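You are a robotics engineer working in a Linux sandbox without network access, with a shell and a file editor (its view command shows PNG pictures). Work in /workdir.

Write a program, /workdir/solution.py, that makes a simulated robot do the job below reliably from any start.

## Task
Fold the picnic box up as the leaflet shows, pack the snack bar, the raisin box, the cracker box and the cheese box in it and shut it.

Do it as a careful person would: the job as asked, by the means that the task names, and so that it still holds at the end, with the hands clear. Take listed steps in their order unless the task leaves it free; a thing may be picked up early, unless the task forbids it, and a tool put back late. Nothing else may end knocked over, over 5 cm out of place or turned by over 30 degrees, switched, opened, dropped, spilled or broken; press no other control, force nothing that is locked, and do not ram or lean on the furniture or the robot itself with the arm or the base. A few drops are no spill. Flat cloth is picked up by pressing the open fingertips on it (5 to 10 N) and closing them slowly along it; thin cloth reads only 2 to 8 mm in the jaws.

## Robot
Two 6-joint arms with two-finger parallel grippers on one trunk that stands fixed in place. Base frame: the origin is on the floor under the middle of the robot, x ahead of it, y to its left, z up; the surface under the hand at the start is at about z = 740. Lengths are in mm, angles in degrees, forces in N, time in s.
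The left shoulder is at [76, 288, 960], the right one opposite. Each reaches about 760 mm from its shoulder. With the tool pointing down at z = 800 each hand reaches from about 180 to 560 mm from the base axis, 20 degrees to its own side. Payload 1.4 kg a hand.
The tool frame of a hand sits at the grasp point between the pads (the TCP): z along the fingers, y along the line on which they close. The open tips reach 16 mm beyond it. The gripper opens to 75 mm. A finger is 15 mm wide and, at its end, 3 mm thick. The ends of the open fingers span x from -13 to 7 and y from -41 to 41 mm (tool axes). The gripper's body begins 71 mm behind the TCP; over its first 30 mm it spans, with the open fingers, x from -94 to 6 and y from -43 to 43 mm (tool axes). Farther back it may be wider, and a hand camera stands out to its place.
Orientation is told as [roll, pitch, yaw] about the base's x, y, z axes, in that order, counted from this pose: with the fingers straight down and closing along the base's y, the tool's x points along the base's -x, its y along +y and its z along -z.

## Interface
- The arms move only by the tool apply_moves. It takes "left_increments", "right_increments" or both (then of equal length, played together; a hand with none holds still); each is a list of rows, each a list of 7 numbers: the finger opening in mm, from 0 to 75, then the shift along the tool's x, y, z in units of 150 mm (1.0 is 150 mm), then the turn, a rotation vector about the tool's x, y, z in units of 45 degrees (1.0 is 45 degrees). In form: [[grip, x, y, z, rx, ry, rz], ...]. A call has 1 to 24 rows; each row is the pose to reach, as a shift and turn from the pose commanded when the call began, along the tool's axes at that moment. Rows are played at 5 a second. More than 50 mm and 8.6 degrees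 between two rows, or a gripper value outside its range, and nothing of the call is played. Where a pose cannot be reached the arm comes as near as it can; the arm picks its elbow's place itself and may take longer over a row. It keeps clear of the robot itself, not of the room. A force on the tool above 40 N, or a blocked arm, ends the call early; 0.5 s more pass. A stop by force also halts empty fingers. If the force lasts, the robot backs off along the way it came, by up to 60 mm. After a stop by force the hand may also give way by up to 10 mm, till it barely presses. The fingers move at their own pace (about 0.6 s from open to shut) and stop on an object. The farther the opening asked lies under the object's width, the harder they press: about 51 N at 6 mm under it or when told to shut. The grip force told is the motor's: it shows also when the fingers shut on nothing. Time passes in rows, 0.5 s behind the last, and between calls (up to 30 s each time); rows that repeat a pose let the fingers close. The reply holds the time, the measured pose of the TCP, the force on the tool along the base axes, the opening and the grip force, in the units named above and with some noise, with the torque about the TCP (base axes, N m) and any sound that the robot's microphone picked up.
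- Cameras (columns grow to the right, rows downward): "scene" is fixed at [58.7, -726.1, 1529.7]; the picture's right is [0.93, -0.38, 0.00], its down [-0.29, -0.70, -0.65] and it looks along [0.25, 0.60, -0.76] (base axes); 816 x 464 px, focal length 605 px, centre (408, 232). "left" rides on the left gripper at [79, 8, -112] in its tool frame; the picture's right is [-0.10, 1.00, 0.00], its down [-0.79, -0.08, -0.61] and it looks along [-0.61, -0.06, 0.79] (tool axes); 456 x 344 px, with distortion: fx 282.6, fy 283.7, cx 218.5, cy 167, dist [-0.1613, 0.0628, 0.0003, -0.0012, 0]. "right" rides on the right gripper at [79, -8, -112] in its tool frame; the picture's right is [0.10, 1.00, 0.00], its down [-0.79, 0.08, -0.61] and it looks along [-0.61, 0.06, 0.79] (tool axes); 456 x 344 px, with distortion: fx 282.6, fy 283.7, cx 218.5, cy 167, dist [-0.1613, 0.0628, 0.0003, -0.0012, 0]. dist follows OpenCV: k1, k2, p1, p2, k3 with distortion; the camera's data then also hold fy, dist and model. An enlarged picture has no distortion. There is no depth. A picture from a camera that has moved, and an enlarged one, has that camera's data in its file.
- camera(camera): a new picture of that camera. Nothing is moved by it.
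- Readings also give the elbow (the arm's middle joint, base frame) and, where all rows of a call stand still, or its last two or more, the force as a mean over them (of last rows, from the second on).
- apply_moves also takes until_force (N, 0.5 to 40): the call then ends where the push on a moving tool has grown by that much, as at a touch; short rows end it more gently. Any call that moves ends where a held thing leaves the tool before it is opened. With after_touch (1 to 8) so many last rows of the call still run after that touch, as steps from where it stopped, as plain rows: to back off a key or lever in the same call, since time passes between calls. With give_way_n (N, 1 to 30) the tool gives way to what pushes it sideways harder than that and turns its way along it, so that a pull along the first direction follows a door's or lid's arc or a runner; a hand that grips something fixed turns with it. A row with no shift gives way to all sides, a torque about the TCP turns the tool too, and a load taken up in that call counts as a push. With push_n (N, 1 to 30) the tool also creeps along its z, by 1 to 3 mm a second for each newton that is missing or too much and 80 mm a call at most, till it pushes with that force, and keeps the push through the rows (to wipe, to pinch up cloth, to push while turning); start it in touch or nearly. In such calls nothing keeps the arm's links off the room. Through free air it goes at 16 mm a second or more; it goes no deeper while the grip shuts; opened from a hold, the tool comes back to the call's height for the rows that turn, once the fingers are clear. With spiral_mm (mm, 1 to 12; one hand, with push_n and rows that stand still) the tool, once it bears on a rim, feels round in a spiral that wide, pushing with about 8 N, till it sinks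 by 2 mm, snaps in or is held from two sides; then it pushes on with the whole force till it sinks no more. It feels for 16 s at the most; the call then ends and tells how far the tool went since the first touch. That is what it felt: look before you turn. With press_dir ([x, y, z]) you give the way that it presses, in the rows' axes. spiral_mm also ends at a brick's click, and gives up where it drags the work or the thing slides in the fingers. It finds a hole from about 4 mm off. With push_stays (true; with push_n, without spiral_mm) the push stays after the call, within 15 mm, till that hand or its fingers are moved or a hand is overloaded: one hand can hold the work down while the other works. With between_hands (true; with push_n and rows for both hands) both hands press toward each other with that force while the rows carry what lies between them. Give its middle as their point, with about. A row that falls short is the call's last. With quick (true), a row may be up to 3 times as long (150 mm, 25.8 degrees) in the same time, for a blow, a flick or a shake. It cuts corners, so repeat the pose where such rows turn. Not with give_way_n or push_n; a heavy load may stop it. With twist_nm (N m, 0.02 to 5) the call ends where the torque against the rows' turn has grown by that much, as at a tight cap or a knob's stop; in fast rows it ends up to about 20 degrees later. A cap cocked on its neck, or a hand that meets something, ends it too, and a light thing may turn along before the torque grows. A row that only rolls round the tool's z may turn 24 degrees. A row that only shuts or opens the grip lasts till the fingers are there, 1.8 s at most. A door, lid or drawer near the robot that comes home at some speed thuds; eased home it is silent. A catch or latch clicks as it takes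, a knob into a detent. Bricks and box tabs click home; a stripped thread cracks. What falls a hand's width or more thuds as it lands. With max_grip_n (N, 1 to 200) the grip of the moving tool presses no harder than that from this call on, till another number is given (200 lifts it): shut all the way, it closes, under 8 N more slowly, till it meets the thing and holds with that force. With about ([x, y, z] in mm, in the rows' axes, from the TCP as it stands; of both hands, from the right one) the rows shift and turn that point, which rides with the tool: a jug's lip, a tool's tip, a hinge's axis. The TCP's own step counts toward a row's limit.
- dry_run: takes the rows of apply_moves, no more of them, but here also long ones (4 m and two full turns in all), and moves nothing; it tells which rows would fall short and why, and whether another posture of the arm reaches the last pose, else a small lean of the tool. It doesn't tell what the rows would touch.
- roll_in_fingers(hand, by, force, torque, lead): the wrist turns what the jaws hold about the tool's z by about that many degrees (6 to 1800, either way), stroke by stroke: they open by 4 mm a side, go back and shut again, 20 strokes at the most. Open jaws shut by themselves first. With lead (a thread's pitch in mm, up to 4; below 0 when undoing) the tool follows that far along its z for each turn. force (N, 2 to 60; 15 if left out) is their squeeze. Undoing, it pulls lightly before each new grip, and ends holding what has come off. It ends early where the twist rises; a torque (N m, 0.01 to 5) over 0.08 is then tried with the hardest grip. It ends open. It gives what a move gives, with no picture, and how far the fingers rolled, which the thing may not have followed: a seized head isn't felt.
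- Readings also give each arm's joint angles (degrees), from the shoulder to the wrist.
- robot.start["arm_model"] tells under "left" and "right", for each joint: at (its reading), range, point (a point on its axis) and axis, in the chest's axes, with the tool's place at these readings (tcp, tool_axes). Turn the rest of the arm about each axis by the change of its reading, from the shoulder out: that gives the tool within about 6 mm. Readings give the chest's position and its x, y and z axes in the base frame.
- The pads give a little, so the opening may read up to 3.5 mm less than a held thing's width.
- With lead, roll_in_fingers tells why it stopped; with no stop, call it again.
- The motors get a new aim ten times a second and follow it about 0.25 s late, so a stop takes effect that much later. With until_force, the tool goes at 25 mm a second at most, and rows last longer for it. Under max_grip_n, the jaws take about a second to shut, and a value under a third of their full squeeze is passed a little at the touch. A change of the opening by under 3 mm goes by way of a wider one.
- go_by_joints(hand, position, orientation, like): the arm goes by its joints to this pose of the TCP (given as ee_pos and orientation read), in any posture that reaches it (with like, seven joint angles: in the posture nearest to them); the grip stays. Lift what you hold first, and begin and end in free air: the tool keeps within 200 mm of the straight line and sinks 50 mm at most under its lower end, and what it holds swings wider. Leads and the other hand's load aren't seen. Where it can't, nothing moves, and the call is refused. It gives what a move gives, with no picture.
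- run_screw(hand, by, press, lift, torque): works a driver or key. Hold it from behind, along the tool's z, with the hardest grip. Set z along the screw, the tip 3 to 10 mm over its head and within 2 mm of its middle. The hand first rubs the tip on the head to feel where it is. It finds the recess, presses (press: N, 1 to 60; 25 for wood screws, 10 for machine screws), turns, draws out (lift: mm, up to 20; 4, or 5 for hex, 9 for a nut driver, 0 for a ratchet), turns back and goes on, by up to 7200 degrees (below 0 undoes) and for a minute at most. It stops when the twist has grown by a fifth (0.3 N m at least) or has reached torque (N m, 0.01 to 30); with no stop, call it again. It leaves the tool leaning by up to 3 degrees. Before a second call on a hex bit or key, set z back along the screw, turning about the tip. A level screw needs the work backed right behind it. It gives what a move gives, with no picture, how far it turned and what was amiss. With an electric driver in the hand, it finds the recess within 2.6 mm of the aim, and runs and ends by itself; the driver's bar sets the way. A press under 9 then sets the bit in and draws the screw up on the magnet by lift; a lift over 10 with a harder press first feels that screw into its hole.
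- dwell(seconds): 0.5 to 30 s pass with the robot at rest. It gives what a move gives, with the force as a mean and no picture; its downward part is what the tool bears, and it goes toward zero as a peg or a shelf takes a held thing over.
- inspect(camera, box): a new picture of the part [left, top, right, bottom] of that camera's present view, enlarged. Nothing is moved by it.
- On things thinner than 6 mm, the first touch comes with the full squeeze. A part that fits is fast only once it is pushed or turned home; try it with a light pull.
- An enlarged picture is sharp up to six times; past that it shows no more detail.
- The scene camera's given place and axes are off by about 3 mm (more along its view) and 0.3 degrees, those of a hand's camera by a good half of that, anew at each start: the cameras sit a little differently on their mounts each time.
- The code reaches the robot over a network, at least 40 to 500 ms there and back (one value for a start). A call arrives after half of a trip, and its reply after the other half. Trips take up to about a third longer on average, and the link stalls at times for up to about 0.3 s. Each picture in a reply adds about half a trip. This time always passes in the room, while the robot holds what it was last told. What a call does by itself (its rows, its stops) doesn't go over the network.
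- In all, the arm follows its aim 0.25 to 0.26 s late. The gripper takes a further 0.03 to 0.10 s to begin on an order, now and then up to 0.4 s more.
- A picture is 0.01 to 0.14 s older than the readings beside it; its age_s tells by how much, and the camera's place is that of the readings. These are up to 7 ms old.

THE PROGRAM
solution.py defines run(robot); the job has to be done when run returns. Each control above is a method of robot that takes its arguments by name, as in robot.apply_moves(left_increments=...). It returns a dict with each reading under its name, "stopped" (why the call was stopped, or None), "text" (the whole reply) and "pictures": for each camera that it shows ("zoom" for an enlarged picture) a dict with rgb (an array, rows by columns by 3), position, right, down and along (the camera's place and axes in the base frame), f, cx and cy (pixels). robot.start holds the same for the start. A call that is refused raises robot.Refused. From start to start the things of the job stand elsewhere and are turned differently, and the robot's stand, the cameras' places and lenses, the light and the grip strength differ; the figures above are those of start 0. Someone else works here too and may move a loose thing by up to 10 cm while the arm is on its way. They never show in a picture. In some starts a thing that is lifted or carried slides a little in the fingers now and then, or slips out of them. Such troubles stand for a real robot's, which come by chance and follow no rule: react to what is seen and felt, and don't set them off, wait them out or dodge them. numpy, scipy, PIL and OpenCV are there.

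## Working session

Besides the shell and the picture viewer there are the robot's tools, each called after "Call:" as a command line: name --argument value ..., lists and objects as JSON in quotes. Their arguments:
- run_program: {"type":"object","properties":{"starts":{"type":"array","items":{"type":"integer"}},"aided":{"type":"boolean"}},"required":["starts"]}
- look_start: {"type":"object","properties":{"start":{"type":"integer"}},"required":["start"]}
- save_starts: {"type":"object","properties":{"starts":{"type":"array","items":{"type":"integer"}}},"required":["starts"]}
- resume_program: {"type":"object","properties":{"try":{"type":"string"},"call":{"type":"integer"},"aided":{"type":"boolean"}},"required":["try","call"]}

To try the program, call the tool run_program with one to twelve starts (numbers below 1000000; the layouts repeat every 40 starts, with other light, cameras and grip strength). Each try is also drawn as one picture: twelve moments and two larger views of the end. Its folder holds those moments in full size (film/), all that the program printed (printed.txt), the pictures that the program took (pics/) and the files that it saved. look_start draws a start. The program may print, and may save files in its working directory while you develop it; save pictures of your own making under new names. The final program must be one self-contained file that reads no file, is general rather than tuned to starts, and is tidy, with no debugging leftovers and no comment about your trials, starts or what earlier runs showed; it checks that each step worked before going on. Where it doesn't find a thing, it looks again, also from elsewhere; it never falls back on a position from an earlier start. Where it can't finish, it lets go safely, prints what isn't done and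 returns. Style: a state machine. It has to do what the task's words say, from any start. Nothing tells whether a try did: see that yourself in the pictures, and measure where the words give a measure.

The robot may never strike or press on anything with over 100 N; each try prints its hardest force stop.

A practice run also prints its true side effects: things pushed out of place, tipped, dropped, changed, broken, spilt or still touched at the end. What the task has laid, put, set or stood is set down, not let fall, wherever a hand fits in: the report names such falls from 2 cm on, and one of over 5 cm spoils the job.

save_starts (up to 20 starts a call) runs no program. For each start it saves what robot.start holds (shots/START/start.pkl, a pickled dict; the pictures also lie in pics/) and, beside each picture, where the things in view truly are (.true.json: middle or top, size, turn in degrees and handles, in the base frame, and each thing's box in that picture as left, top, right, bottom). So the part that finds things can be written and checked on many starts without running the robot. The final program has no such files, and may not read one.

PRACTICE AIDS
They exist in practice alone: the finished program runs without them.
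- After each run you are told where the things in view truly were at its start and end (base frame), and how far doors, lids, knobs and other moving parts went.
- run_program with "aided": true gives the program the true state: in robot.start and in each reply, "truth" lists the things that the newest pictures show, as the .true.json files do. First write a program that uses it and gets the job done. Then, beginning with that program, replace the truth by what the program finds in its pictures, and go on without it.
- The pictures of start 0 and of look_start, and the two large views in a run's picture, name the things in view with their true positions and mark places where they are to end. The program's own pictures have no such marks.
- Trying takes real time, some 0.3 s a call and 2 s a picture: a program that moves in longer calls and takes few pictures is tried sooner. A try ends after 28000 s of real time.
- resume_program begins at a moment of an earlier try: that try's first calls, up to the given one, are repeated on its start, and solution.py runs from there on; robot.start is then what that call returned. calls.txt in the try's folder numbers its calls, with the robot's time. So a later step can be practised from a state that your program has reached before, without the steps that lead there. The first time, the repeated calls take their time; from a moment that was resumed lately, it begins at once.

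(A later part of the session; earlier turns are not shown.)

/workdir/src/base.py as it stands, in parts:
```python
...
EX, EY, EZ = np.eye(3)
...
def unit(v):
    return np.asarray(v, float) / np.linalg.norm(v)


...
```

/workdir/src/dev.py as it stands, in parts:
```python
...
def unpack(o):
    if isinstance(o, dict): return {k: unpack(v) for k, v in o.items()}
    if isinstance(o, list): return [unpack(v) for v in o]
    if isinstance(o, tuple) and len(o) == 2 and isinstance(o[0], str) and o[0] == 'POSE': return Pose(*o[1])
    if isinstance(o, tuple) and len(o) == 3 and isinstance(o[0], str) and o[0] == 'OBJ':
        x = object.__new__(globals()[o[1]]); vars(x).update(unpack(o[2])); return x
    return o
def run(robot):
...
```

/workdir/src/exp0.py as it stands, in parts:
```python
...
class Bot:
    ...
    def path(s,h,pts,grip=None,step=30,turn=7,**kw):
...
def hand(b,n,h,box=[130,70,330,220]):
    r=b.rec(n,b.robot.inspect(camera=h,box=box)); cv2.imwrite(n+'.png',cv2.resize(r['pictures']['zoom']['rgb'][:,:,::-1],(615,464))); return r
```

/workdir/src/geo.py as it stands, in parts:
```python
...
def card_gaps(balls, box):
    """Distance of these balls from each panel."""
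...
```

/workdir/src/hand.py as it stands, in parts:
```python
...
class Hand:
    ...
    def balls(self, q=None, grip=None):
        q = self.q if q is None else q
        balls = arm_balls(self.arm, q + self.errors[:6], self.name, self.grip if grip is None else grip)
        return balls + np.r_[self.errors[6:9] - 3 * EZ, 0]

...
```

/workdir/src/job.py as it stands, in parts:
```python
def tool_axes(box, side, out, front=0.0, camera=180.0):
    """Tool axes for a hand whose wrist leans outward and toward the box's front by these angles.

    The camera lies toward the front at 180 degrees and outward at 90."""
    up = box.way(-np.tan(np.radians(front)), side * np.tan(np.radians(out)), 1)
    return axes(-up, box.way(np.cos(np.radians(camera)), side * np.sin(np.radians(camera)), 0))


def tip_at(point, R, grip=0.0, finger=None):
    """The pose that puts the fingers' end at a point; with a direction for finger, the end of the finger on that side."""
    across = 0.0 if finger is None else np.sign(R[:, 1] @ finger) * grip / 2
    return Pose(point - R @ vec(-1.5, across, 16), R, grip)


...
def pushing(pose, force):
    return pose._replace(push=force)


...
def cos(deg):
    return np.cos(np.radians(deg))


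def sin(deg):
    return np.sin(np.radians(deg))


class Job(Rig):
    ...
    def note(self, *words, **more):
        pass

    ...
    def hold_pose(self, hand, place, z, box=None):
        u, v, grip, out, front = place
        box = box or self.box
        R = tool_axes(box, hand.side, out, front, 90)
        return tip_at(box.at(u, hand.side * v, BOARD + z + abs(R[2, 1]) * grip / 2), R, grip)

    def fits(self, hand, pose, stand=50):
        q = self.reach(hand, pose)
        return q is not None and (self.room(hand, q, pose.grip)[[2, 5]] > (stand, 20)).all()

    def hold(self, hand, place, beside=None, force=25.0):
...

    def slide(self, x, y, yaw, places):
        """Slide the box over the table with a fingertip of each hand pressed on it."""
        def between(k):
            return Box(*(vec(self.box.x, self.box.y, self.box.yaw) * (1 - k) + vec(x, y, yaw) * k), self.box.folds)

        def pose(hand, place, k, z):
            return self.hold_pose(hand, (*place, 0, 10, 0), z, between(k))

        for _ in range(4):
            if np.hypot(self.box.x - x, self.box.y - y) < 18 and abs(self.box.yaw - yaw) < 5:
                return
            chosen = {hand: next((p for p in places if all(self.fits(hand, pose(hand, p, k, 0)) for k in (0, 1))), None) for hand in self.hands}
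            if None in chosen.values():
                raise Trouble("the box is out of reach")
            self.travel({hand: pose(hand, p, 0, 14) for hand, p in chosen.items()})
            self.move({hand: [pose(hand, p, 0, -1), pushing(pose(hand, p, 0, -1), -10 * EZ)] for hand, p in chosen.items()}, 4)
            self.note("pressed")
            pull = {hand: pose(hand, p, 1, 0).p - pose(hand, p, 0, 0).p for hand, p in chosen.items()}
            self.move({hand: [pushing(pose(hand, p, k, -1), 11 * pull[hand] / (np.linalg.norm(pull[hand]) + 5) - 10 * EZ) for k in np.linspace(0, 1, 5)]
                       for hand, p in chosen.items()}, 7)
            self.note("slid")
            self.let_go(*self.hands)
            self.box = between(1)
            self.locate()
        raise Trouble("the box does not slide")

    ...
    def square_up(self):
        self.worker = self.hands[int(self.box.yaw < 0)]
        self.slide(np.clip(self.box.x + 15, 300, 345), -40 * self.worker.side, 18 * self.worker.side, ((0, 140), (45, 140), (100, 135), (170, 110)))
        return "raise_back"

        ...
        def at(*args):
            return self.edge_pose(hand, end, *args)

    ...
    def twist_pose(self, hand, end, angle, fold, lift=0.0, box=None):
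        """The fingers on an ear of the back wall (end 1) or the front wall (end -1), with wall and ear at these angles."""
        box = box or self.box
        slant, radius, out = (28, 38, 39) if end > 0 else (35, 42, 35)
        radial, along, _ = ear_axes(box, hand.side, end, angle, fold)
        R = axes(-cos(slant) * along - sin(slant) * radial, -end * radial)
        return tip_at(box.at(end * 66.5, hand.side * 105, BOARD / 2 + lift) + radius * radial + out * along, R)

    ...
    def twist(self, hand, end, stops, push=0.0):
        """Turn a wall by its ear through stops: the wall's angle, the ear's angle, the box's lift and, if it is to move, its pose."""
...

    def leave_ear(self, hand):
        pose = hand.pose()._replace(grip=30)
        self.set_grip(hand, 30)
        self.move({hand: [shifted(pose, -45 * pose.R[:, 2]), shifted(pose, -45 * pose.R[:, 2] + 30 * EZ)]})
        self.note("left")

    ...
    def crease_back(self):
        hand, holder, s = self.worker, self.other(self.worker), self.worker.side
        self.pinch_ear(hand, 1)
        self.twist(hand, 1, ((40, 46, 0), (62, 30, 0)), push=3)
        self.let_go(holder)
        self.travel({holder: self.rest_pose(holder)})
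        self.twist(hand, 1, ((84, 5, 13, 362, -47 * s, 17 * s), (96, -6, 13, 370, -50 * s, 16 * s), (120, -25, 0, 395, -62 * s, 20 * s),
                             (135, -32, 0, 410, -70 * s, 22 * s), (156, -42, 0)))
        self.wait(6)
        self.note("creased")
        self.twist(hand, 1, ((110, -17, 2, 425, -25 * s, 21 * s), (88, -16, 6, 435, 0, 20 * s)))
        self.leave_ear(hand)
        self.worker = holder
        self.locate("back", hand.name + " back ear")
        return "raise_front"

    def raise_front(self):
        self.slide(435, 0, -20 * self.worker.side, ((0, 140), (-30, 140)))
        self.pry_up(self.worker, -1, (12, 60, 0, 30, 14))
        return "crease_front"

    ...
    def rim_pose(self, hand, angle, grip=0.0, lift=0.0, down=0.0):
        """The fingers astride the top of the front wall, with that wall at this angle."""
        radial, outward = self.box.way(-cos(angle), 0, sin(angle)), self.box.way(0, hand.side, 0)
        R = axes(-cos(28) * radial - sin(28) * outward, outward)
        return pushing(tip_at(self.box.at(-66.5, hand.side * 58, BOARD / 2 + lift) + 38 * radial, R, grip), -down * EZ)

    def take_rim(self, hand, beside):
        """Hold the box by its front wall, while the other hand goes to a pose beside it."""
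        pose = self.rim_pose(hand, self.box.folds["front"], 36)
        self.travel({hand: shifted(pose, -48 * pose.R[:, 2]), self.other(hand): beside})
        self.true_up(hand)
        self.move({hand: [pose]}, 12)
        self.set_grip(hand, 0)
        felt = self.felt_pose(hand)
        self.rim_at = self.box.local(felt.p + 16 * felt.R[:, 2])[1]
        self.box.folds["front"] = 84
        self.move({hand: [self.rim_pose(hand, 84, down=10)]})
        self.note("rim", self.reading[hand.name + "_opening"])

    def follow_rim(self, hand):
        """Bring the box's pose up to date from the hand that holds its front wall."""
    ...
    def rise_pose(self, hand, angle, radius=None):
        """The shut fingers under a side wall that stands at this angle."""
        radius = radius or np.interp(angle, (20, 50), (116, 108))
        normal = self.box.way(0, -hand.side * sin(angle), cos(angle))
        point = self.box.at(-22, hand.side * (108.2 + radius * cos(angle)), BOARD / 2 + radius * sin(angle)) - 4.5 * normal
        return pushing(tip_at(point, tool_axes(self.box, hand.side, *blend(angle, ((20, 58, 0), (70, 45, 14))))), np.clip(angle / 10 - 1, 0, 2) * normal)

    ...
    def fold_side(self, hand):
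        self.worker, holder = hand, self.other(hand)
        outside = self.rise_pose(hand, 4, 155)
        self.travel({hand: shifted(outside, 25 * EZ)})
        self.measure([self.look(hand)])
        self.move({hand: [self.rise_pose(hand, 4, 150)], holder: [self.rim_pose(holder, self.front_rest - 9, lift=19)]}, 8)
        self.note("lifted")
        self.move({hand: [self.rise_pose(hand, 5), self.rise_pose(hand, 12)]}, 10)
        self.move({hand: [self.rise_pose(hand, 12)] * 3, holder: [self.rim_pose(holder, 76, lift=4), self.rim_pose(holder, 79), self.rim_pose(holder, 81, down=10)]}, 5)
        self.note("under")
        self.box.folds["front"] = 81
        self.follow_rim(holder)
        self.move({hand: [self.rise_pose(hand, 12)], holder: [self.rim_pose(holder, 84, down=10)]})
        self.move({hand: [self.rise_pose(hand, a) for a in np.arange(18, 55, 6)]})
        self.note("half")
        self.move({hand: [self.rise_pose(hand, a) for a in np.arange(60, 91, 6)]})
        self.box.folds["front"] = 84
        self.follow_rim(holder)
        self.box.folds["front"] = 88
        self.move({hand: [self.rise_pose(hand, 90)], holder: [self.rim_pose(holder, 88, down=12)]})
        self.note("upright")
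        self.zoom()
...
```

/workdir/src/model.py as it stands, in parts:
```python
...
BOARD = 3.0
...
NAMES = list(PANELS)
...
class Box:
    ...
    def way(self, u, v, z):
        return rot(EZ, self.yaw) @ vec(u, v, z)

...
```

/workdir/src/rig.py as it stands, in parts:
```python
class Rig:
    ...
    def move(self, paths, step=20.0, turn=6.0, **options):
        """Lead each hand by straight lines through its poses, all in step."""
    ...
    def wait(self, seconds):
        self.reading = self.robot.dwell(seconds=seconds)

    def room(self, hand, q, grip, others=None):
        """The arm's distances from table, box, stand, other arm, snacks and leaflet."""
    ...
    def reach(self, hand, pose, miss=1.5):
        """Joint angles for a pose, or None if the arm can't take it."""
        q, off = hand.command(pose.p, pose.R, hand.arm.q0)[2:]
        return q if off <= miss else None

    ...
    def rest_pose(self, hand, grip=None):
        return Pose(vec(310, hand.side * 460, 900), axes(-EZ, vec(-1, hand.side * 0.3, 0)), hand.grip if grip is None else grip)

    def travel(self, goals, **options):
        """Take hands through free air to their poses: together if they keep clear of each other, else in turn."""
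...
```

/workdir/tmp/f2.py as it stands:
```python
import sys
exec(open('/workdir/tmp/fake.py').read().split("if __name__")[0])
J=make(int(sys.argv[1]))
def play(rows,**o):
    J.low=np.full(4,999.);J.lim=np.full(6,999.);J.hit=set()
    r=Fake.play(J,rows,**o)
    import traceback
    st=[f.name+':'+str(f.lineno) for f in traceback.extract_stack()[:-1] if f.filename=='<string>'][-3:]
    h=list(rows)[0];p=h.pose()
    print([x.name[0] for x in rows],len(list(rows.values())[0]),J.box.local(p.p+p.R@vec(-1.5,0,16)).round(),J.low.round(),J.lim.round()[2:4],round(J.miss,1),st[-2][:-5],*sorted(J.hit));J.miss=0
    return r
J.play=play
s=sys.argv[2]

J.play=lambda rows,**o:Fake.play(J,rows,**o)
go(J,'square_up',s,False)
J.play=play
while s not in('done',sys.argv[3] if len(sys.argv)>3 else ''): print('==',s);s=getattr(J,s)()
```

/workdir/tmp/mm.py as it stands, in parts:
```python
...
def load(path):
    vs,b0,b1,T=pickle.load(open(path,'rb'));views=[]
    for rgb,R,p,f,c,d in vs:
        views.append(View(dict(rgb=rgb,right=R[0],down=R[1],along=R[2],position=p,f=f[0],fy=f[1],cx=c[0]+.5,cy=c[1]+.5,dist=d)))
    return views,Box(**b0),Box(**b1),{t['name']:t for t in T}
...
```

Call:
resume_program --try "046_start36" --call 52 --aided true

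```text
start 36: the program ran to its end; ended at 353 s after 135 calls; force stops 0; side effects: none; picture: runs/047_start36/film.png
truly, at the start (base frame, mm): picnic box middle [418.0, 38.0, 741.0], turned -93.0 degrees; snack bar middle [623.0, 368.0, 750.0], turned 67.0 degrees; picnic box inside top [422.0, 38.0, 743.0], turned -93.0 degrees; raisin box middle [390.0, 379.0, 768.0], turned -180.0 degrees; cracker box middle [508.0, -349.0, 768.0], turned -51.0 degrees; cheese box middle [389.0, -328.0, 765.0], turned 152.0 degrees; picnic box left outer wall middle [425.0, 178.0, 741.0], turned to 0.0 degrees (shut 90.0, open 0.0); picnic box left wall top middle [427.0, 212.0, 741.0], turned to 0.0 degrees (shut 90.0, open 0.0); picnic box left front ear middle [328.0, 177.0, 741.0], turned to -0.0 degrees (shut 90.0, open 0.0); picnic box left inner wall middle [429.0, 247.0, 741.0], turned to 0.0 degrees (shut 90.0, open 0.0); picnic box left back ear middle [522.0, 168.0, 741.0], turned to 0.0 degrees (shut 90.0, open 0.0); picnic box front wall middle [321.0, 43.0, 741.0], turned to 0.0 degrees (shut 90.0, open 0.0); picnic box right front ear middle [315.0, -92.0, 741.0], turned to -0.0 degrees (shut 90.0, open 0.0); picnic box back wall middle [516.0, 33.0, 741.0], turned to -0.0 degrees (shut 90.0, open 0.0); picnic box right outer wall middle [411.0, -102.0, 741.0], turned to 0.0 degrees (shut 90.0, open 0.0); picnic box right wall top middle [409.0, -137.0, 741.0], turned to 0.0 degrees (shut 90.0, open 0.0)
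truly, at the end (base frame, mm): picnic box middle [401.0, 25.0, 741.0], turned -93.0 degrees; snack bar middle [623.0, 368.0, 750.0], turned 67.0 degrees; picnic box inside top [405.0, 25.0, 743.0], turned -93.0 degrees; raisin box middle [378.0, 393.0, 749.0], turned -175.0 degrees; cracker box middle [524.0, -337.0, 768.0], turned -79.0 degrees; cheese box middle [374.0, -301.0, 750.0], turned 143.0 degrees; picnic box right front ear middle [349.0, -79.0, 779.0], turned to 87.6 degrees (shut 90.0, open 0.0); picnic box left front ear middle [360.0, 133.0, 779.0], turned to 87.5 degrees (shut 90.0, open 0.0); picnic box right inner wall middle [395.0, -104.0, 817.0], turned to 63.1 degrees (shut 90.0, open 0.0); picnic box left back ear middle [451.0, 132.0, 778.0], turned to 81.2 degrees (shut 90.0, open 0.0); picnic box right wall top middle [394.0, -125.0, 793.0], turned to 23.6 degrees (shut 90.0, open 0.0); picnic box right outer wall middle [395.0, -104.0, 766.0], turned to 49.5 degrees (shut 90.0, open 0.0); picnic box front wall middle [326.0, 29.0, 771.0], turned to 72.8 degrees (shut 90.0, open 0.0); picnic box left outer wall middle [408.0, 165.0, 742.0], turned to 0.3 degrees (shut 90.0, open 0.0); picnic box left lid wing middle [503.0, 140.0, 868.0], turned to -0.6 degrees (shut 90.0, open 0.0); picnic box left wall top middle [410.0, 199.0, 742.0], turned to -0.2 degrees (shut 90.0, open 0.0)
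truly, parts that move: picnic box left outer wall turns from 90 (shut) to 0 (open) degrees: 0 at the start, 0 to 0.8 on the way, 0.3 at the end; picnic box left wall top turns from 90 (shut) to 0 (open) degrees: 0 at the start, -0.2 to 0.5 on the way, -0.2 at the end; picnic box left front ear turns from 90 (shut) to 0 (open) degrees: -0 at the start, -22.8 to 153.4 on the way, 87.5 at the end; picnic box left inner wall turns from 90 (shut) to 0 (open) degrees: 0 at the start, -0.3 to 0 on the way, -0.2 at the end; picnic box left back ear turns from 90 (shut) to 0 (open) degrees: 0 at the start, -12.2 to 143.3 on the way, 81.2 at the end; picnic box front wall turns from 90 (shut) to 0 (open) degrees: 0 at the start, 0 to 126.7 on the way, 72.8 at the end; picnic box right front ear turns from 90 (shut) to 0 (open) degrees: -0 at the start, -0 to 153.7 on the way, 87.6 at the end; picnic box back wall turns from 90 (shut) to 0 (open) degrees: -0 at the start, -0 to 147.8 on the way, 79.1 at the end
52 roll 48 tip [-21, -98, 79] d [1, 2, 2] a 1 F [0, 0, 3] H 13 | 408 16 -2 RT32 RI13 LFE87 RFE90 RO90 fr87 RBE94 LBE81
153 roll 96 tip [-22, -87, 45] d [0, -1, -1] a 0 F [0, -2, 2] H 13 | 408 16 -2 RFE90 RT41 RI57 RO90 LFE87 fr87 RBE95 LBE81
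154 roll 138 tip [-23, -90, 41] d [-1, 1, 9] a 1 F [-5, -8, 26] H 11 | 408 16 -2 RFE90 RI104 RT20 RO90 LFE87 fr87 RBE91 LBE81
155 roll 180 tip [-24, -95, 34] d [-2, 10, 12] a 2 F [-4, -3, 27] H 12 | 408 16 -2 RFE90 RI112 RT27 RO90 LFE87 fr87 RBE90 LBE81
157 squeezed 30.6 tip [-22, -98, 34] d [0, 7, 12] a 2 F [-5, -1, 27] H 12 | 408 16 -2 RFE90 RI111 RT34 RO89 LFE87 fr87 RBE89 LBE81
158 rolled tip [-23, -105, 92] d [-1, 0, -1] a 0 F [0, -1, -2] H 12 | 408 16 -2 RI70 LFE87 RT25 fr87 RFE88 RO61 RBE83 LBE81
== second_side 162 t 312.6
166 rim 2.7 tip [-73, -60, 37] d [-2, -2, -2] a 0 F [-3, -2, 10] H 7 | 407 19 -2 RFE88 fr83 RI63 RO51 RT24 RBE83 ba79 LFE87
168 measure 24 est 400.7 17.5 -3.1 {} sd [1.8, 1.2, 0.5] | 407 19 -2 RFE88 fr83 RI63 RO51 RT24 RBE83 ba79
169 lifted tip [-20, 244, 47] d [2, -14, 39] a 9 F [7, -1, 24] H -1 | 401 24 -3 tilt 8 RFE88 fr68 RO50 RI63 RT24 RBE83 LFE87
171 under tip [-21, 223, 22] d [1, 0, 1] a 0 F [2, 1, -1] H 13 | 402 25 -3 RFE88 fr80 RO50 RI63 RT24 RBE83 LFE87
171 follow [398.7, 15.8, -3.0] tip [-21, 223, 22] d [1, 0, 1] a 0 F [2, 1, -1] H 13 | 402 25 -3 RFE88 fr80 RO50 RI63 RT24 RBE83 LFE87
173 half tip [-22, 172, 90] d [0, -3, 4] a 1 F [3, 0, 0] H 10 | 402 25 -3 RFE88 fr83 RO50 RI63 LFE87 RT24 LBE81
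174 follow [398.6, 15.2, -3.0] tip [-23, 109, 112] d [-1, -4, 3] a 1 F [2, 0, 0] H 10 | 402 25 -3 RFE88 fr83 LFE87 RO50 RI63 RT24 LBE81 RBE83
175 upright tip [-23, 109, 112] d [-1, -3, 2] a 1 F [-3, 0, 0] H 11 | 402 25 -3 RFE88 fr87 LFE87 RO50 RI63 RT24 LBE81 RBE83
177 roll 48 tip [-24, 100, 75] d [-2, -1, -2] a 0 F [0, 0, 1] H 11 | 402 25 -3 RFE88 LFE87 fr87 LBE81 RO50 RI63 RT24 RBE83
178 roll 96 tip [-24, 92, 40] d [-2, 6, -6] a 1 F [2, 0, 0] H 11 | 402 25 -3 LFE87 RFE88 fr87 LBE81 RO50 RI63 RT24 RBE83
179 roll 138 tip [-23, 96, 31] d [-1, 4, -1] a 0 F [-2, 1, 1] H 11 | 402 25 -3 LFE87 RFE88 fr87 LBE81 RO50 RI63 RT24 RBE83
180 roll 180 tip [-20, 106, 23] d [2, 0, 0] a 0 F [0, 0, 0] H 11 | 402 25 -3 LFE88 RFE88 LBE81 fr87 RO50 RI63 RT24
182 squeezed 2.3 tip [-21, 107, 23] d [1, 2, 0] a 0 F [2, 0, 3] H 11 | 402 25 -3 LFE90 RFE88 LBE81 fr87 RO50 RI63 RT24
183 rolled tip [-22, 106, 92] d [0, 1, -1] a 0 F [0, 0, -1] H 11 | 402 25 -3 RFE88 fr87 LFE88 RO50 RI63 LBE81 RT24 RBE83
== done 187 t 352.9
```

```bash
cd /workdir && head -48 runs/047_start36/printed.txt | cut -c1-170
```

```text
== crease_back 52 t 75.7
55 astride tip [105, -128, 30] d [1, 0, -3] a 0 F [3, 0, -2] H 23 | 358 45 -15 RBE50
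56 pinched 2.1 tip [105, -126, 32] d [1, 1, -1] a 0 F [-4, 1, 0] H 24 | 358 45 -15 RBE54
57 twist 62.0 2.1 [-0.41, 0.28, 0.14] tip [67, -135, 44] d [0, 3, 0] a 0 F [4, 0, 0] H 25 | 358 45 -15 RBE30 ba62
61 twist 156.0 2.3 [0.61, 0.8, 0.21] tip [40, -120, 52] d [-2, 14, 11] a 5 F [-2, -4, 8] H 0 | 401 90 -17 tilt 5 RBE-35 ba145 fr5
62 creased tip [42, -124, 49] d [0, 10, 9] a 3 F [0, 0, 4] H 0 | 401 86 -17 tilt 4 RBE-37 ba148 fr4
63 twist 88.0 2.1 [-0.18, 0.0, -0.03] tip [79, -144, 43] d [0, -2, -2] a 0 F [-3, 1, 1] H 0 | 425 2 -15 tilt 4 RBE-10 ba86
65 left tip [89, -181, 94] d [-1, 0, -2] a 0 F [0, 0, -1] H 0 | 425 2 -15 RBE-10 ba83
68 measure 256 est 423.1 -4.0 -14.6 {'RBE': -11, 'ba': 83} sd [0.4, 0.3, 0.1, 0.2, 0.3] | 425 2 -15 RBE-10
== raise_front 68 t 115.8
70 pressed tip [29, 135, 3] d [29, -5, 1] a 6 F [-1, 0, 7] H 20 | 425 1 -15 LBE-12 RBE-10 LW-2
71 slid tip [52, 151, 3] d [28, 4, 1] a 6 F [-5, 1, 2] H 16 | 425 1 -15 LBE-12 RBE-10
75 measure 196 est 423.5 -4.6 -14.5 {} sd [0.4, 0.3, 0.1] | 425 1 -14 RBE-10
77 pressed tip [-1, 140, 1] d [-1, 0, -1] a 0 F [-3, 1, 13] H 16 | 425 1 -14 RBE-10 LBE-12
78 slid tip [31, 151, 3] d [8, 4, 1] a 2 F [-6, 0, 7] H 15 | 434 4 -18 LBE-12 RBE-10
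82 measure 189 est 432.6 -1.7 -18.5 {} sd [0.4, 0.3, 0.1] | 434 4 -18 RBE-10
86 measure 51 est 433.2 -1.4 -18.4 {} sd [1.0, 0.4, 0.3] | 435 4 -18 RBE-10 ba74
88 touch -0.4 tip [-92, 144, 0] d [-1, 2, -1] a 0 F [-1, -1, 13] H 27 | 435 5 -18 RBE-10 ba74
89 pry in tip [-91, 130, 1] d [0, -4, -2] a 0 F [6, 4, 15] H 27 | 435 5 -18 RBE-10 ba74
90 pry top tip [-92, 92, 48] d [-1, -19, -3] a 4 F [0, 2, 0] H 26 | 435 5 -18 LFE68 RBE-10 ba74
92 measure 48 est 433.6 -0.8 -18.3 {'LFE': 33} sd [0.9, 0.6, 0.3, 0.9] | 435 5 -18 LFE32 RBE-10 ba74
== crease_front 92 t 159.7
95 astride tip [-108, 132, 25] d [0, 1, 0] a 0 F [-1, 0, 2] H 27 | 435 5 -18 LFE40 RBE-10 ba74
96 pinched 2.1 tip [-108, 132, 24] d [0, 1, -1] a 0 F [0, 0, 0] H 27 | 435 5 -18 LFE42 RBE-10 ba74
98 twist 130.0 2.3 [0.15, -0.32, -0.4] tip [-45, 139, 44] d [5, 2, 2] a 2 F [-3, 0, 5] H 27 | 439 5 -20 LFE-23 fr126 RBE-10 ba74
100 twist 76.0 2.1 [-0.22, 0.16, -0.09] tip [-76, 142, 43] d [4, 2, 1] a 0 F [5, 1, -4] H 27 | 438 6 -19 LFE-8 RBE-10 ba74 fr76
103 twist 76.0 2.1 [-0.17, 0.01, -0.06] tip [-81, 140, 46] d [-1, 0, 2] a 0 F [1, 0, -3] H 0 | 407 2 -4 tilt 1 LFE-10 fr75 LBE-12 ba74
105 left tip [-91, 178, 97] d [-1, 1, -1] a 0 F [0, 0, -2] H 0 | 407 2 -4 LFE-4 fr72 LBE-12 ba74
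108 measure 265 est 405.2 -3.4 -4.0 {'ba': 74, 'LFE': -4, 'fr': 71} sd [0.4, 0.3, 0.1, 0.2, 0.2, 0.3] | 407 2 -4 LFE-4
== first_ears 108 t 200.7
112 rim 2.5 tip [-114, 199, 48] d [1, 1, 0] a 0 F [0, 0, 2] H 9 | 407 3 -4 fr83 LFE-4 ba74
114 ear 72 tip [-32, 119, 44] d [-1, -4, 2] a 1 F [-3, 2, 0] H 9 | 407 3 -4 LFE73 fr83 LBE-12
115 ear 144 tip [-45, 73, 40] d [-6, -2, -1] a 1 F [0, 0, 1] H 11 | 407 3 -4 LFE153 fr83 LBE-12 ba74
116 creased tip [-45, 73, 40] d [-6, -2, -1] a 1 F [1, 0, 0] H 9 | 407 3 -4 LFE153 fr83 LBE-12 ba74
117 ear in tip [-32, 171, 75] d [0, 0, -1] a 0 F [0, -1, -2] H 11 | 407 3 -4 fr83 LFE88 LBE-12
120 ear 72 tip [38, 125, 46] d [-2, -3, -1] a 1 F [3, 1, -1] H 9 | 407 3 -4 LBE65 fr83 LFE88
121 ear 144 tip [54, 72, 49] d [5, 0, 5] a 1 F [-2, 2, 2] H 10 | 407 3 -4 LBE143 fr83 LFE88 ba74
122 creased tip [54, 72, 49] d [5, 0, 5] a 1 F [-2, 1, 1] H 9 | 407 3 -4 LBE143 fr83 LFE88 ba74
123 ear in tip [40, 177, 80] d [0, 2, -1] a 0 F [-2, 0, -1] H 10 | 407 3 -4 fr83 LBE81 LFE88
== second_ears 126 t 241.9
130 rim 2.5 tip [-114, -197, 48] d [1, 1, 0] a 0 F [0, 0, 0] H 13 | 407 0 -3 LFE88 fr83 LBE81 ba75
132 ear 72 tip [-32, -120, 44] d [-1, 3, 3] a 1 F [-3, -2, 0] H 13 | 407 0 -3 RFE74 LFE87 fr84 RBE-10 LBE81
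133 ear 144 tip [-45, -73, 41] d [-6, 2, 0] a 1 F [0, -1, 1] H 12 | 407 0 -3 RFE154 LFE87 fr84 LBE81 RBE-10
134 creased tip [-45, -73, 41] d [-6, 2, 0] a 1 F [0, 0, 0] H 13 | 407 0 -3 RFE154 LFE87 fr84 LBE81 RBE-10
135 ear in tip [-32, -171, 76] d [0, -1, 0] a 0 F [0, 0, -2] H 13 | 407 0 -3 LFE87 fr84 RFE88 LBE81 RBE-10
138 ear 72 tip [37, -123, 47] d [-2, 5, 1] a 1 F [2, -1, 1] H 13 | 407 0 -3 RBE69 LFE87 fr84 RFE88 LBE81
139 ear 144 tip [54, -72, 48] d [5, 1, 4] a 1 F [-2, -2, 0] H 13 | 407 0 -3 RBE146 LFE87 fr84 ba74 RFE88
140 creased tip [54, -71, 48] d [5, 1, 4] a 1 F [-2, -2, 1] H 13 | 407 0 -3 RBE146 LFE87 fr84 ba74 RFE88
```

View /workdir/runs/047_start36/film.png

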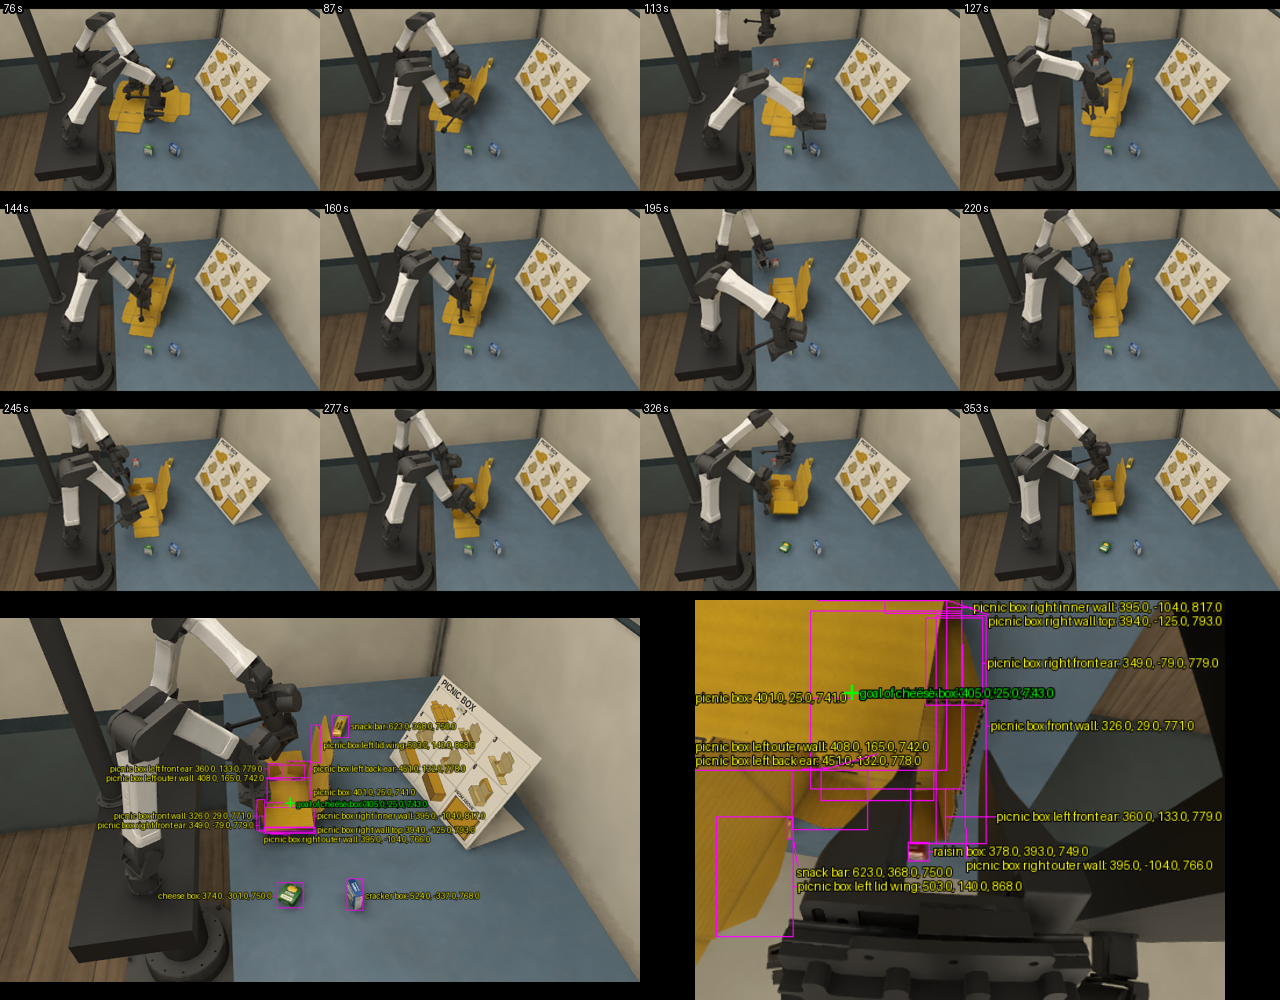

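```bash
cd /workdir && sed -n 49,62p runs/047_start36/printed.txt | cut -c1-170; cat > tmp/g1.py <<'EOF'
exec(open('/workdir/tmp/fake.py').read().split("if __name__")[0])
import base64,zlib
exec(open('/workdir/src/dev.py').read().split('def run(')[0])
def snap(f):
    n,state,d=pickle.loads(zlib.decompress(base64.b64decode(open(f).read())));job=object.__new__(Job);vars(job).update(unpack(d));job.worker=job.hands[job.worker];return job
if __name__=='__main__':
  J=snap(sys.argv[1]);L=pickle.load(open(os.path.dirname(sys.argv[1])+'/log.pkl','rb'))
  for n,name,r,qs in L:
    if int(sys.argv[2])<=n<=int(sys.argv[3]) and 'left_ee_pos' in r:
        Q=[np.array(r[h.name+'_joint angles'])[[0,1,3,4,5,6]] for h in J.hands];B=[h.balls(q) for h,q in zip(J.hands,Q)];C=[h.balls(q) for h,q in zip(J.hands,qs)]
        D=np.linalg.norm(B[0][:,None,:3]-B[1][None,:,:3],axis=2)-B[0][:,None,3]-B[1][None,:,3]
        print(n,name[:5],'gap',round(D.min()),np.unravel_index(D.argmin(),D.shape),'card',[(NAMES[card_gaps(b,J.box).argmin()],round(card_gaps(b[:20],J.box).min())) for b in B],[(q-c).round().tolist() for q,c in zip(Q,qs)],r['left_wrist_force'],r['right_wrist_force'])
EOF
python3 tmp/g1.py runs/047_start36/snap_raise_front_68.txt 68 80 | sed 's/np.int64//g'
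```

```text
141 ear in tip [40, -175, 80] d [-1, 0, -1] a 0 F [-3, 0, 0] H 14 | 407 0 -3 LFE87 fr84 RBE83 RFE88 LBE81
== first_side 141 t 279.1
143 measure 38 est 406.9 -6.5 -3.6 {} sd [1.4, 0.8, 0.3] | 407 0 -3 LFE87 fr84 LBE81 ba74
144 lifted tip [-22, -257, 11] d [0, 1, 3] a 0 F [-2, 1, 4] H -3 | 406 2 -3 tilt 7 LFE87 fr56 LBE81 RFE88
146 under tip [-20, -225, 17] d [2, -3, -4] a 1 F [0, -2, -2] H 25 | 407 15 -2 LFE87 RI4 fr82 RT5 RO4 LBE81 RFE88 RBE83
146 follow [403.5, 9.8, -2.5] tip [-20, -225, 17] d [2, -3, -4] a 1 F [0, -2, -2] H 25 | 407 15 -2 LFE87 RI4 fr82 RT5 RO4 LBE81 RFE88 RBE83
148 half tip [-21, -173, 87] d [1, 2, 1] a 0 F [3, -3, -1] H 13 | 408 16 -2 RI7 LFE87 RT8 fr83 RO48 RFE88 RBE83 LBE81
149 follow [405.4, 12.2, -2.0] tip [-22, -111, 110] d [0, 1, 1] a 0 F [1, -1, 0] H 13 | 408 16 -2 RI6 LFE87 RT7 fr83 RFE89 RO84 RBE88 LBE81
150 upright tip [-23, -111, 111] d [-1, 2, 2] a 0 F [-3, -2, 0] H 12 | 408 16 -2 RI6 LFE87 RT6 fr87 RFE89 RO86 RBE88 LBE81
152 roll 48 tip [-21, -98, 79] d [1, 2, 2] a 1 F [0, 0, 3] H 13 | 408 16 -2 RT32 RI13 LFE87 RFE90 RO90 fr87 RBE94 LBE81
153 roll 96 tip [-22, -87, 45] d [0, -1, -1] a 0 F [0, -2, 2] H 13 | 408 16 -2 RFE90 RT41 RI57 RO90 LFE87 fr87 RBE95 LBE81
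154 roll 138 tip [-23, -90, 41] d [-1, 1, 9] a 1 F [-5, -8, 26] H 11 | 408 16 -2 RFE90 RI104 RT20 RO90 LFE87 fr87 RBE91 LBE81
155 roll 180 tip [-24, -95, 34] d [-2, 10, 12] a 2 F [-4, -3, 27] H 12 | 408 16 -2 RFE90 RI112 RT27 RO90 LFE87 fr87 RBE90 LBE81
157 squeezed 30.6 tip [-22, -98, 34] d [0, 7, 12] a 2 F [-5, -1, 27] H 12 | 408 16 -2 RFE90 RI111 RT34 RO89 LFE87 fr87 RBE89 LBE81
69 apply gap 110 ((44), (56)) card [('lid', -1), ('tuck', 10)] [[-0.0, -0.0, -0.0, 0.0, -0.0, 0.0], [0.0, -0.0, 1.0, -1.0, -0.0, 0.0]] [-5.0, 2.2, 1.8] [-4.7, -2.4, 1.6]
70 apply gap 110 ((44), (56)) card [('left wing', -10), ('right outer', 7)] [[-0.0, -1.0, -1.0, -6.0, 0.0, -0.0], [0.0, -1.0, -0.0, -0.0, -0.0, 0.0]] [-1.7, 0.9, 7.7] [0.3, 2.0, 20.1]
71 apply gap 115 ((56), (44)) card [('left wing', -14), ('right outer', 9)] [[0.0, -1.0, 1.0, -1.0, -0.0, 0.0], [-0.0, -0.0, -1.0, 2.0, 5.0, -1.0]] [-5.6, 1.1, 2.4] [0.2, -7.2, 16.9]
72 apply gap 112 ((56), (44)) card [('left wing', -6), ('lid', 10)] [[-0.0, 0.0, 0.0, -0.0, 0.0, -0.0], [0.0, 0.0, 0.0, -0.0, 0.0, 0.0]] [-0.6, 0.6, -1.4] [0.1, -0.2, -2.2]
73 apply gap 213 ((44), (56)) card [('lid', 125), ('right wing', 117)] [[-0.0, -0.0, -0.0, 0.0, 0.0, -1.0], [0.0, 0.0, 0.0, -0.0, 0.0, 0.0]] [5.4, -2.2, 0.1] [4.2, 1.6, 0.5]
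76 apply gap 111 ((44), (56)) card [('lid', 0), ('tuck', 7)] [[-0.0, -0.0, -0.0, 0.0, -0.0, -0.0], [0.0, 0.0, -0.0, -0.0, 0.0, 0.0]] [-5.6, 2.0, 1.1] [-3.7, -1.3, 0.4]
77 apply gap 110 ((56), (44)) card [('left wing', -10), ('right outer', 4)] [[-0.0, -1.0, -0.0, 0.0, 0.0, -0.0], [0.0, -1.0, -1.0, -0.0, -0.0, 0.0]] [-3.0, 1.1, 13.1] [-4.0, 0.0, 16.0]
78 apply gap 111 ((56), (44)) card [('left wing', -18), ('right outer', 10)] [[0.0, -0.0, -0.0, 4.0, -1.0, 1.0], [-0.0, -1.0, -0.0, 1.0, 5.0, -1.0]] [-6.9, 0.4, 7.4] [0.0, -6.3, 15.0]
79 apply gap 111 ((56), (44)) card [('left wing', -6), ('lid', 9)] [[-0.0, 1.0, -1.0, 0.0, 0.0, -0.0], [-0.0, 0.0, -0.0, 0.0, 0.0, 0.0]] [1.9, -0.9, -1.6] [1.8, 1.8, -2.6]
80 apply gap 210 ((44), (56)) card [('lid', 120), ('right wing', 116)] [[0.0, 1.0, -0.0, -0.0, 0.0, 0.0], [-0.0, 0.0, -0.0, -0.0, 0.0, 0.0]] [4.4, -1.5, 0.2] [-3.2, -0.1, -1.9]
```

```bash
cd /workdir && python3 - <<'EOF'
s=open('src/job.py').read()
s=s.replace('''    def fits(self, hand, pose, stand=50):
        q = self.reach(hand, pose)
        return q is not None and (self.room(hand, q, pose.grip)[[2, 5]] > (stand, 20)).all()
''','''    def fits(self, hand, pose, box=None):
        """Whether the arm can take this pose, with its wrist clear of the box."""
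        q = self.reach(hand, pose)
        return (q is not None and (self.room(hand, q, pose.grip)[[2, 5]] > (50, 20)).all()
                and card_gaps(hand.balls(q)[6:20], box or self.box).min() > 22)
''')
s=s.replace('''            return self.hold_pose(hand, (*place, 0, 10, 0), z, between(k))
''','''            return self.hold_pose(hand, (*place[:2], 0, 10, place[2]), z, between(k))
''')
s=s.replace("self.fits(hand, pose(hand, p, k, 0)) for k","self.fits(hand, pose(hand, p, k, 0), between(k)) for k")
s=s.replace("def slide(self, x, y, yaw, places):","def slide(self, x, y, yaw, places, near=18.0):")
s=s.replace("self.box.y - y) < 18 and abs(self.box.yaw - yaw) < 5:","self.box.y - y) < near and abs(self.box.yaw - yaw) < near / 3.5:")
s=s.replace("((0, 140), (45, 140), (100, 135), (170, 110))","((0, 140, 0), (45, 140, 0), (100, 135, 0), (170, 110, 0))")
s=s.replace("((0, 140), (-30, 140)))","((0, 140, 0), (-25, 140, 0), (-25, 140, 12), (-40, 140, 20)), 26)")
s=s.replace('''(135, -32, 0, 410, -70 * s, 22 * s), (156, -42, 0)))
        self.wait(6)
        self.note("creased")
        self.twist(hand, 1, ((110, -17, 2, 425, -25 * s, 21 * s), (88, -16, 6, 435, 0, 20 * s)))
''','''(135, -32, 0, 410, -70 * s, 22 * s), (148, -38, 0)))
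        self.travel({holder: self.thumb_pose(holder, 148, 22)})
        self.move({holder: [self.thumb_pose(holder, 148), self.thumb_pose(holder, 152, 0, 10)]}, 7)
        self.note("thumb")
        self.move({holder: [self.thumb_pose(holder, 156, 0, 18)], hand: [self.twist_pose(hand, 1, 158, -42)]})
        self.wait(5)
        self.note("creased")
        self.move({holder: [self.thumb_pose(holder, 150), self.thumb_pose(holder, 148, 30)], hand: [self.twist_pose(hand, 1, 148, -38)] * 2}, 10)
        self.travel({holder: self.rest_pose(holder)})
        self.twist(hand, 1, ((110, -17, 2, 428, -25 * s, 22 * s), (90, -14, 6, 440, 0, 22 * s)))
''')
s=s.replace('''    def leave_ear(self''','''    def thumb_pose(self, hand, angle, clear=0.0, force=0.0):
        """The shut fingers on the outside of the back wall, which is folded far over."""
        radial, normal = self.box.way(cos(angle), 0, sin(angle)), self.box.way(sin(angle), 0, -cos(angle))
        point = self.box.at(66.5, hand.side * 50, BOARD / 2) + 50 * radial + (4 + clear) * normal
        return pushing(tip_at(point, tool_axes(self.box, hand.side, 25, 0, 90)), -force * unit(normal + EZ))

    def leave_ear(self''')
a=s.index('''        self.move({hand: [self.rise_pose(hand, 4, 150)], holder''');b=s.index('''        self.move({hand: [self.rise_pose(hand, a) for a in np.arange(18, 55, 6)]})''')
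s=s[:a]+'''        self.move({hand: [self.rise_pose(hand, 4, 150)], holder: [self.rim_pose(holder, 84, lift=30)]}, 8)
        self.note("lifted")
        self.move({hand: [self.rise_pose(hand, 4.5, 120), self.rise_pose(hand, 12, 120)]}, 10)
        self.note("in")
        self.move({hand: [self.rise_pose(hand, a, 120) for a in (13, 14, 15)],
                   holder: [self.rim_pose(holder, 84, lift=6), self.rim_pose(holder, 84), self.rim_pose(holder, 84, down=10)]}, 6)
        self.note("under")
        self.follow_rim(holder)
        self.move({hand: [self.rise_pose(hand, 16)], holder: [self.rim_pose(holder, 84, down=10)]})
'''+s[b:]
s=s.replace('''        self.box.folds["front"] = 84
        self.follow_rim(holder)
''','''        self.follow_rim(holder)
''')
open('src/job.py','w').write(s)
EOF
python3 tmp/fake.py "[36]" square_up; python3 tmp/f2.py 36 crease_back raise_front
```

```text
36 418 38 -3
  square_up      t  12 cpu  1 stand/arm/table/leaf [ 75 118  70 500] lim [129  72  49   6  72  31] miss 0.0 
  raise_back     t  21 cpu  1 stand/arm/table/leaf [ 94  56  66 500] lim [131  73  54  40  67  35] miss 0.0 
  crease_back    t  48 cpu  2 stand/arm/table/leaf [ 88 113  16 500] lim [119  55  26  25  24  20] miss 0.0  l:back-3 l:lid-6 r:right wing-12 r:right wing-3 r:right wing-6 r:right wing-9
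  raise_front    t  20 cpu  1 stand/arm/table/leaf [158  90  42 500] lim [124  69  52  15  24  27] miss 0.0 
  crease_front   t  36 cpu  1 stand/arm/table/leaf [ 90 152   7 500] lim [126  51  25  11  28  20] miss 0.0 
  first_ears     t  42 cpu  1 stand/arm/table/leaf [ 47 101  40 500] lim [125  79  29  32  30  20] miss 0.0 
  second_ears    t  37 cpu  1 stand/arm/table/leaf [ 70 101  40 500] lim [132  79  37  47  33  20] miss 0.0 
  first_side     t  33 cpu  1 stand/arm/table/leaf [ 89  76  16 500] lim [129  57  31  26  29  27] miss 0.0 
  second_side    t  38 cpu  1 stand/arm/table/leaf [ 66  73  16 500] lim [124  59  34  25  30  64] miss 0.0 
== crease_back
['r'] 6 [ 104. -161.   46.] [151. 113.  64. 500.] [77. 28.] 0.0 pinch_ea
['r'] 3 [ 104. -155.   28.] [187. 149.  37. 500.] [75. 25.] 0.0 pinch_ea
['r'] 9 [ 104. -127.   33.] [189. 123.  36. 500.] [70. 27.] 0.0 pinch_ea
['r'] 2 [ 104. -127.   33.] [196. 154.  42. 500.] [71. 27.] 0 pinch_ea
['r'] 16 [  59. -137.   45.] [ 88. 135.  53. 500.] [29. 33.] 0.0 twist r:right wing-12 r:right wing-3 r:right wing-6 r:right wing-9
['l'] 6 [-0. 30. 20.] [126. 136.  66. 500.] [62. 57.] 0.0 let_g
['l'] 12 [-162.  389.  144.] [159. 178. 107. 500.] [64. 30.] 0 crease_back
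['r'] 27 [  47. -136.   42.] [ 96. 413.  22. 500.] [26. 50.] 0.0 twist
['l'] 13 [38. 50. 50.] [167. 167. 115. 500.] [70. 28.] 0 crease_back
['l'] 6 [ 7. 54. 18.] [243. 164.  90. 500.] [74. 32.] 0.0 crease_back l:back-3
['l', 'r'] 2 [-7. 57.  7.] [106. 162.  76. 500.] [29. 35.] 0.0 crease_back l:back-3 l:lid-6
['l', 'r'] 8 [42. 50. 57.] [101. 162.  76. 500.] [28. 31.] 0.0 crease_back l:back-3 l:lid-6
['l'] 13 [-237.  324.  144.] [159. 198. 134. 500.] [68. 27.] 0 crease_back
['r'] 16 [  76. -143.   45.] [123. 423.  19. 500.] [31. 58.] 0.0 twist r:right wing-6 r:right wing-9
['r'] 2 [  76. -143.   45.] [248. 544.  16. 500.] [62. 72.] 0 leave_ear
['r'] 5 [  86. -181.   97.] [245. 545.  23. 500.] [63. 49.] 0.0 leave_ear
```

```bash
cd /workdir && cat > tmp/s1.py <<'EOF'
import json,glob,numpy as np
def truth(k):
    T={}
    for f in glob.glob(f'/workdir/shots/{k}/pics/*.true.json'):
        t=json.load(open(f));t=t.get('things',t) if isinstance(t,dict) else t
        for x in t: T.setdefault(x['name'],x)
    return T
if __name__=='__main__':
  print({k:v for k,v in truth(0).items() if k in('snack bar','cheese box')})
  for k in range(40):
    T=truth(k);b=T['picnic box'];s='%2d B %3d %4d %3d'%(k,*b['centre'][:2],b['yaw']+90)
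    for n in('snack bar','raisin box','cracker box','cheese box'):
        t=T.get(n);s+=' | %3d %4d %4d r%3d'%(*t['centre'][:2],t['yaw'],np.hypot(t['centre'][0]-76,abs(t['centre'][1])-288)) if t else ' |        -         '
    print(s)
EOF
python3 tmp/s1.py
```

```text
{'snack bar': {'name': 'snack bar', 'centre': [372.0, 305.0, 750.0], 'size': [125.0, 34.0, 21.0], 'yaw': 10.0, 'tilt': 0, 'foot_top_z': [740.0, 761.0], 'box': [349, 74, 375, 98]}, 'cheese box': {'name': 'cheese box', 'centre': [322.0, -456.0, 765.0], 'size': [46.0, 20.0, 50.0], 'yaw': -31.0, 'tilt': 0, 'foot_top_z': [740.0, 790.0], 'box': [493, 389, 531, 421]}}
 0 B 345  -52   2 | 372  305   10 r296 |        -          | 448 -316 -113 r373 | 322 -456  -31 r297
 1 B 413  -72   8 | 599  194   44 r531 | 457  222  170 r386 | 688 -383  108 r619 | 700 -243  167 r625
 2 B 272  -73  16 | 488  252  180 r413 | 289  212  -23 r226 | 453 -418   97 r398 | 639 -221  -39 r566
 3 B 419  -28  17 | 501  261   12 r425 | 751  246  -17 r676 | 728 -106   53 r676 | 333 -249  -10 r259
 4 B 355 -108  20 | 362  203 -167 r298 | 524  173  163 r462 | 618 -226  -87 r545 | 447 -384 -121 r383
 5 B 338  -83  27 | 324  325  -10 r250 | 404  186   83 r343 | 325 -341 -151 r254 | 317 -470 -150 r302
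 6 B 429   63  18 | 321  367  157 r257 | 437  416  -89 r383 | 524 -232 -134 r451 | 655 -210   -5 r584
 7 B 310  -39  11 | 277  290    3 r201 | 478  276  121 r402 | 398 -431    3 r352 | 507 -228   76 r435
 8 B 326   52  18 | 343  343 -170 r272 | 466  348 -145 r394 | 376 -285  130 r300 | 499 -131   22 r451
 9 B 432   76  31 | 391  463   96 r360 | 485  342   97 r412 | 403 -179   88 r344 | 549 -210    8 r479
10 B 413  -29 -17 | 564  259 -160 r488 | 319  204   21 r257 | 587 -311   84 r511 | 390 -388  -84 r329
11 B 291   38   2 | 433  392   48 r371 | 462  288 -169 r386 | 368 -317    1 r293 | 343 -256  -12 r268
12 B 373  -22 -16 | 693  282  -16 r617 | 569  170 -129 r506 | 538 -414  100 r478 | 645 -305    3 r569
13 B 344 -124   4 | 286  209  153 r224 | 391  167  163 r337 | 241 -365   62 r182 | 530 -332  125 r456
14 B 439  131  35 | 356  459  -15 r328 | 415  383  -30 r352 | 458 -306  121 r382 | 543 -258 -148 r467
15 B 344  -35  -4 | 590  255  -34 r515 | 476  378  111 r410 | 516 -281  100 r440 | 235 -326  -81 r163
16 B 441  -29   7 | 507  279  -23 r431 | 566  200  122 r497 | 572 -292  125 r496 | 366 -306  180 r290
17 B 337  -74 -25 | 432  254   62 r357 | 571  125   44 r521 | 531 -368  110 r461 | 363 -401  133 r308
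18 B 419    0  -8 | 451  364   50 r382 | 295  215  164 r230 | 252 -293  170 r176 | 387 -369   30 r321
19 B 330   83 -16 | 499  468   54 r459 | 481  379   10 r415 | 356 -305  102 r280 | 565 -156  -35 r506
20 B 372   29  34 | 376  362  175 r308 | 611  321 -100 r536 | 683 -227   97 r610 | 455 -287  101 r379
21 B 375  -57 -32 | 645  131 -170 r590 | 543  209  -71 r473 | 612 -368  -52 r541 | 360 -406  -38 r307
22 B 413  -10 -17 | 443  324 -100 r368 | 647  134  139 r591 | 333 -280 -127 r257 | 537 -388  136 r471
23 B 321   19 -18 | 284  383 -166 r228 | 452  279   51 r376 | 322 -337    3 r250 | 443 -441   22 r397
24 B 321  -41  31 | 264  257  170 r190 | 429  298  105 r353 | 257 -362  143 r195 | 496 -501  -34 r470
25 B 367   30  -8 | 384  349    1 r313 | 548  254  111 r473 | 243 -382  159 r191 | 389 -461  -19 r357
26 B 326  108  -2 | 514  352  173 r442 | 408  457  -98 r372 | 267 -279 -177 r191 | 535 -160  -53 r476
27 B 424  -61  23 | 317  360  -92 r251 | 466  232   65 r394 | 531 -395 -134 r467 | 412 -416   27 r359
28 B 284   28   9 | 340  422   97 r296 | 392  254 -118 r317 | 584 -253  -51 r509 | 354 -269   30 r278
29 B 275   53 -14 | 372  479   60 r352 | 311  329 -156 r238 | 511 -209  -56 r442 | 288 -255   24 r214
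30 B 419   38  12 | 365  425  -62 r319 | 563  380  -36 r495 | 310 -245 -152 r237 | 563 -293 -154 r487
31 B 312   33   2 | 491  394 -162 r428 | 462  240  -52 r388 | 328 -249   50 r255 | 565 -181  -69 r500
32 B 318  -54  29 | 429  341   66 r356 | 370  209   65 r304 | 532 -294 -139 r456 | 246 -424 -120 r217
33 B 277   91  -9 | 380  436   98 r338 | 525  247  -61 r450 | 376 -276 -152 r300 | 400 -187  -19 r339
34 B 420  -60   7 | 272  187 -160 r220 | 432  249  -71 r358 | 593 -248  -94 r518 | 605 -324  102 r530
35 B 447  -13   3 | 546  377 -125 r478 | 613  230  114 r540 | 600 -228  151 r527 | 449 -341  128 r376
36 B 418   38  -3 | 623  368   67 r552 | 390  379 -180 r326 | 508 -349  -51 r436 | 389 -328  152 r315
37 B 343  103 -32 | 516  378  159 r449 | 414  454    0 r376 | 650 -132  114 r594 | 517 -216   84 r446
38 B 323  104  16 | 231  449   83 r223 | 438  345   67 r366 | 450 -213 -121 r381 | 412 -284  162 r336
39 B 393  -34  19 | 569  373  -99 r500 | 457  318   39 r382 | 630 -170  139 r566 | 332 -270  -66 r256
```

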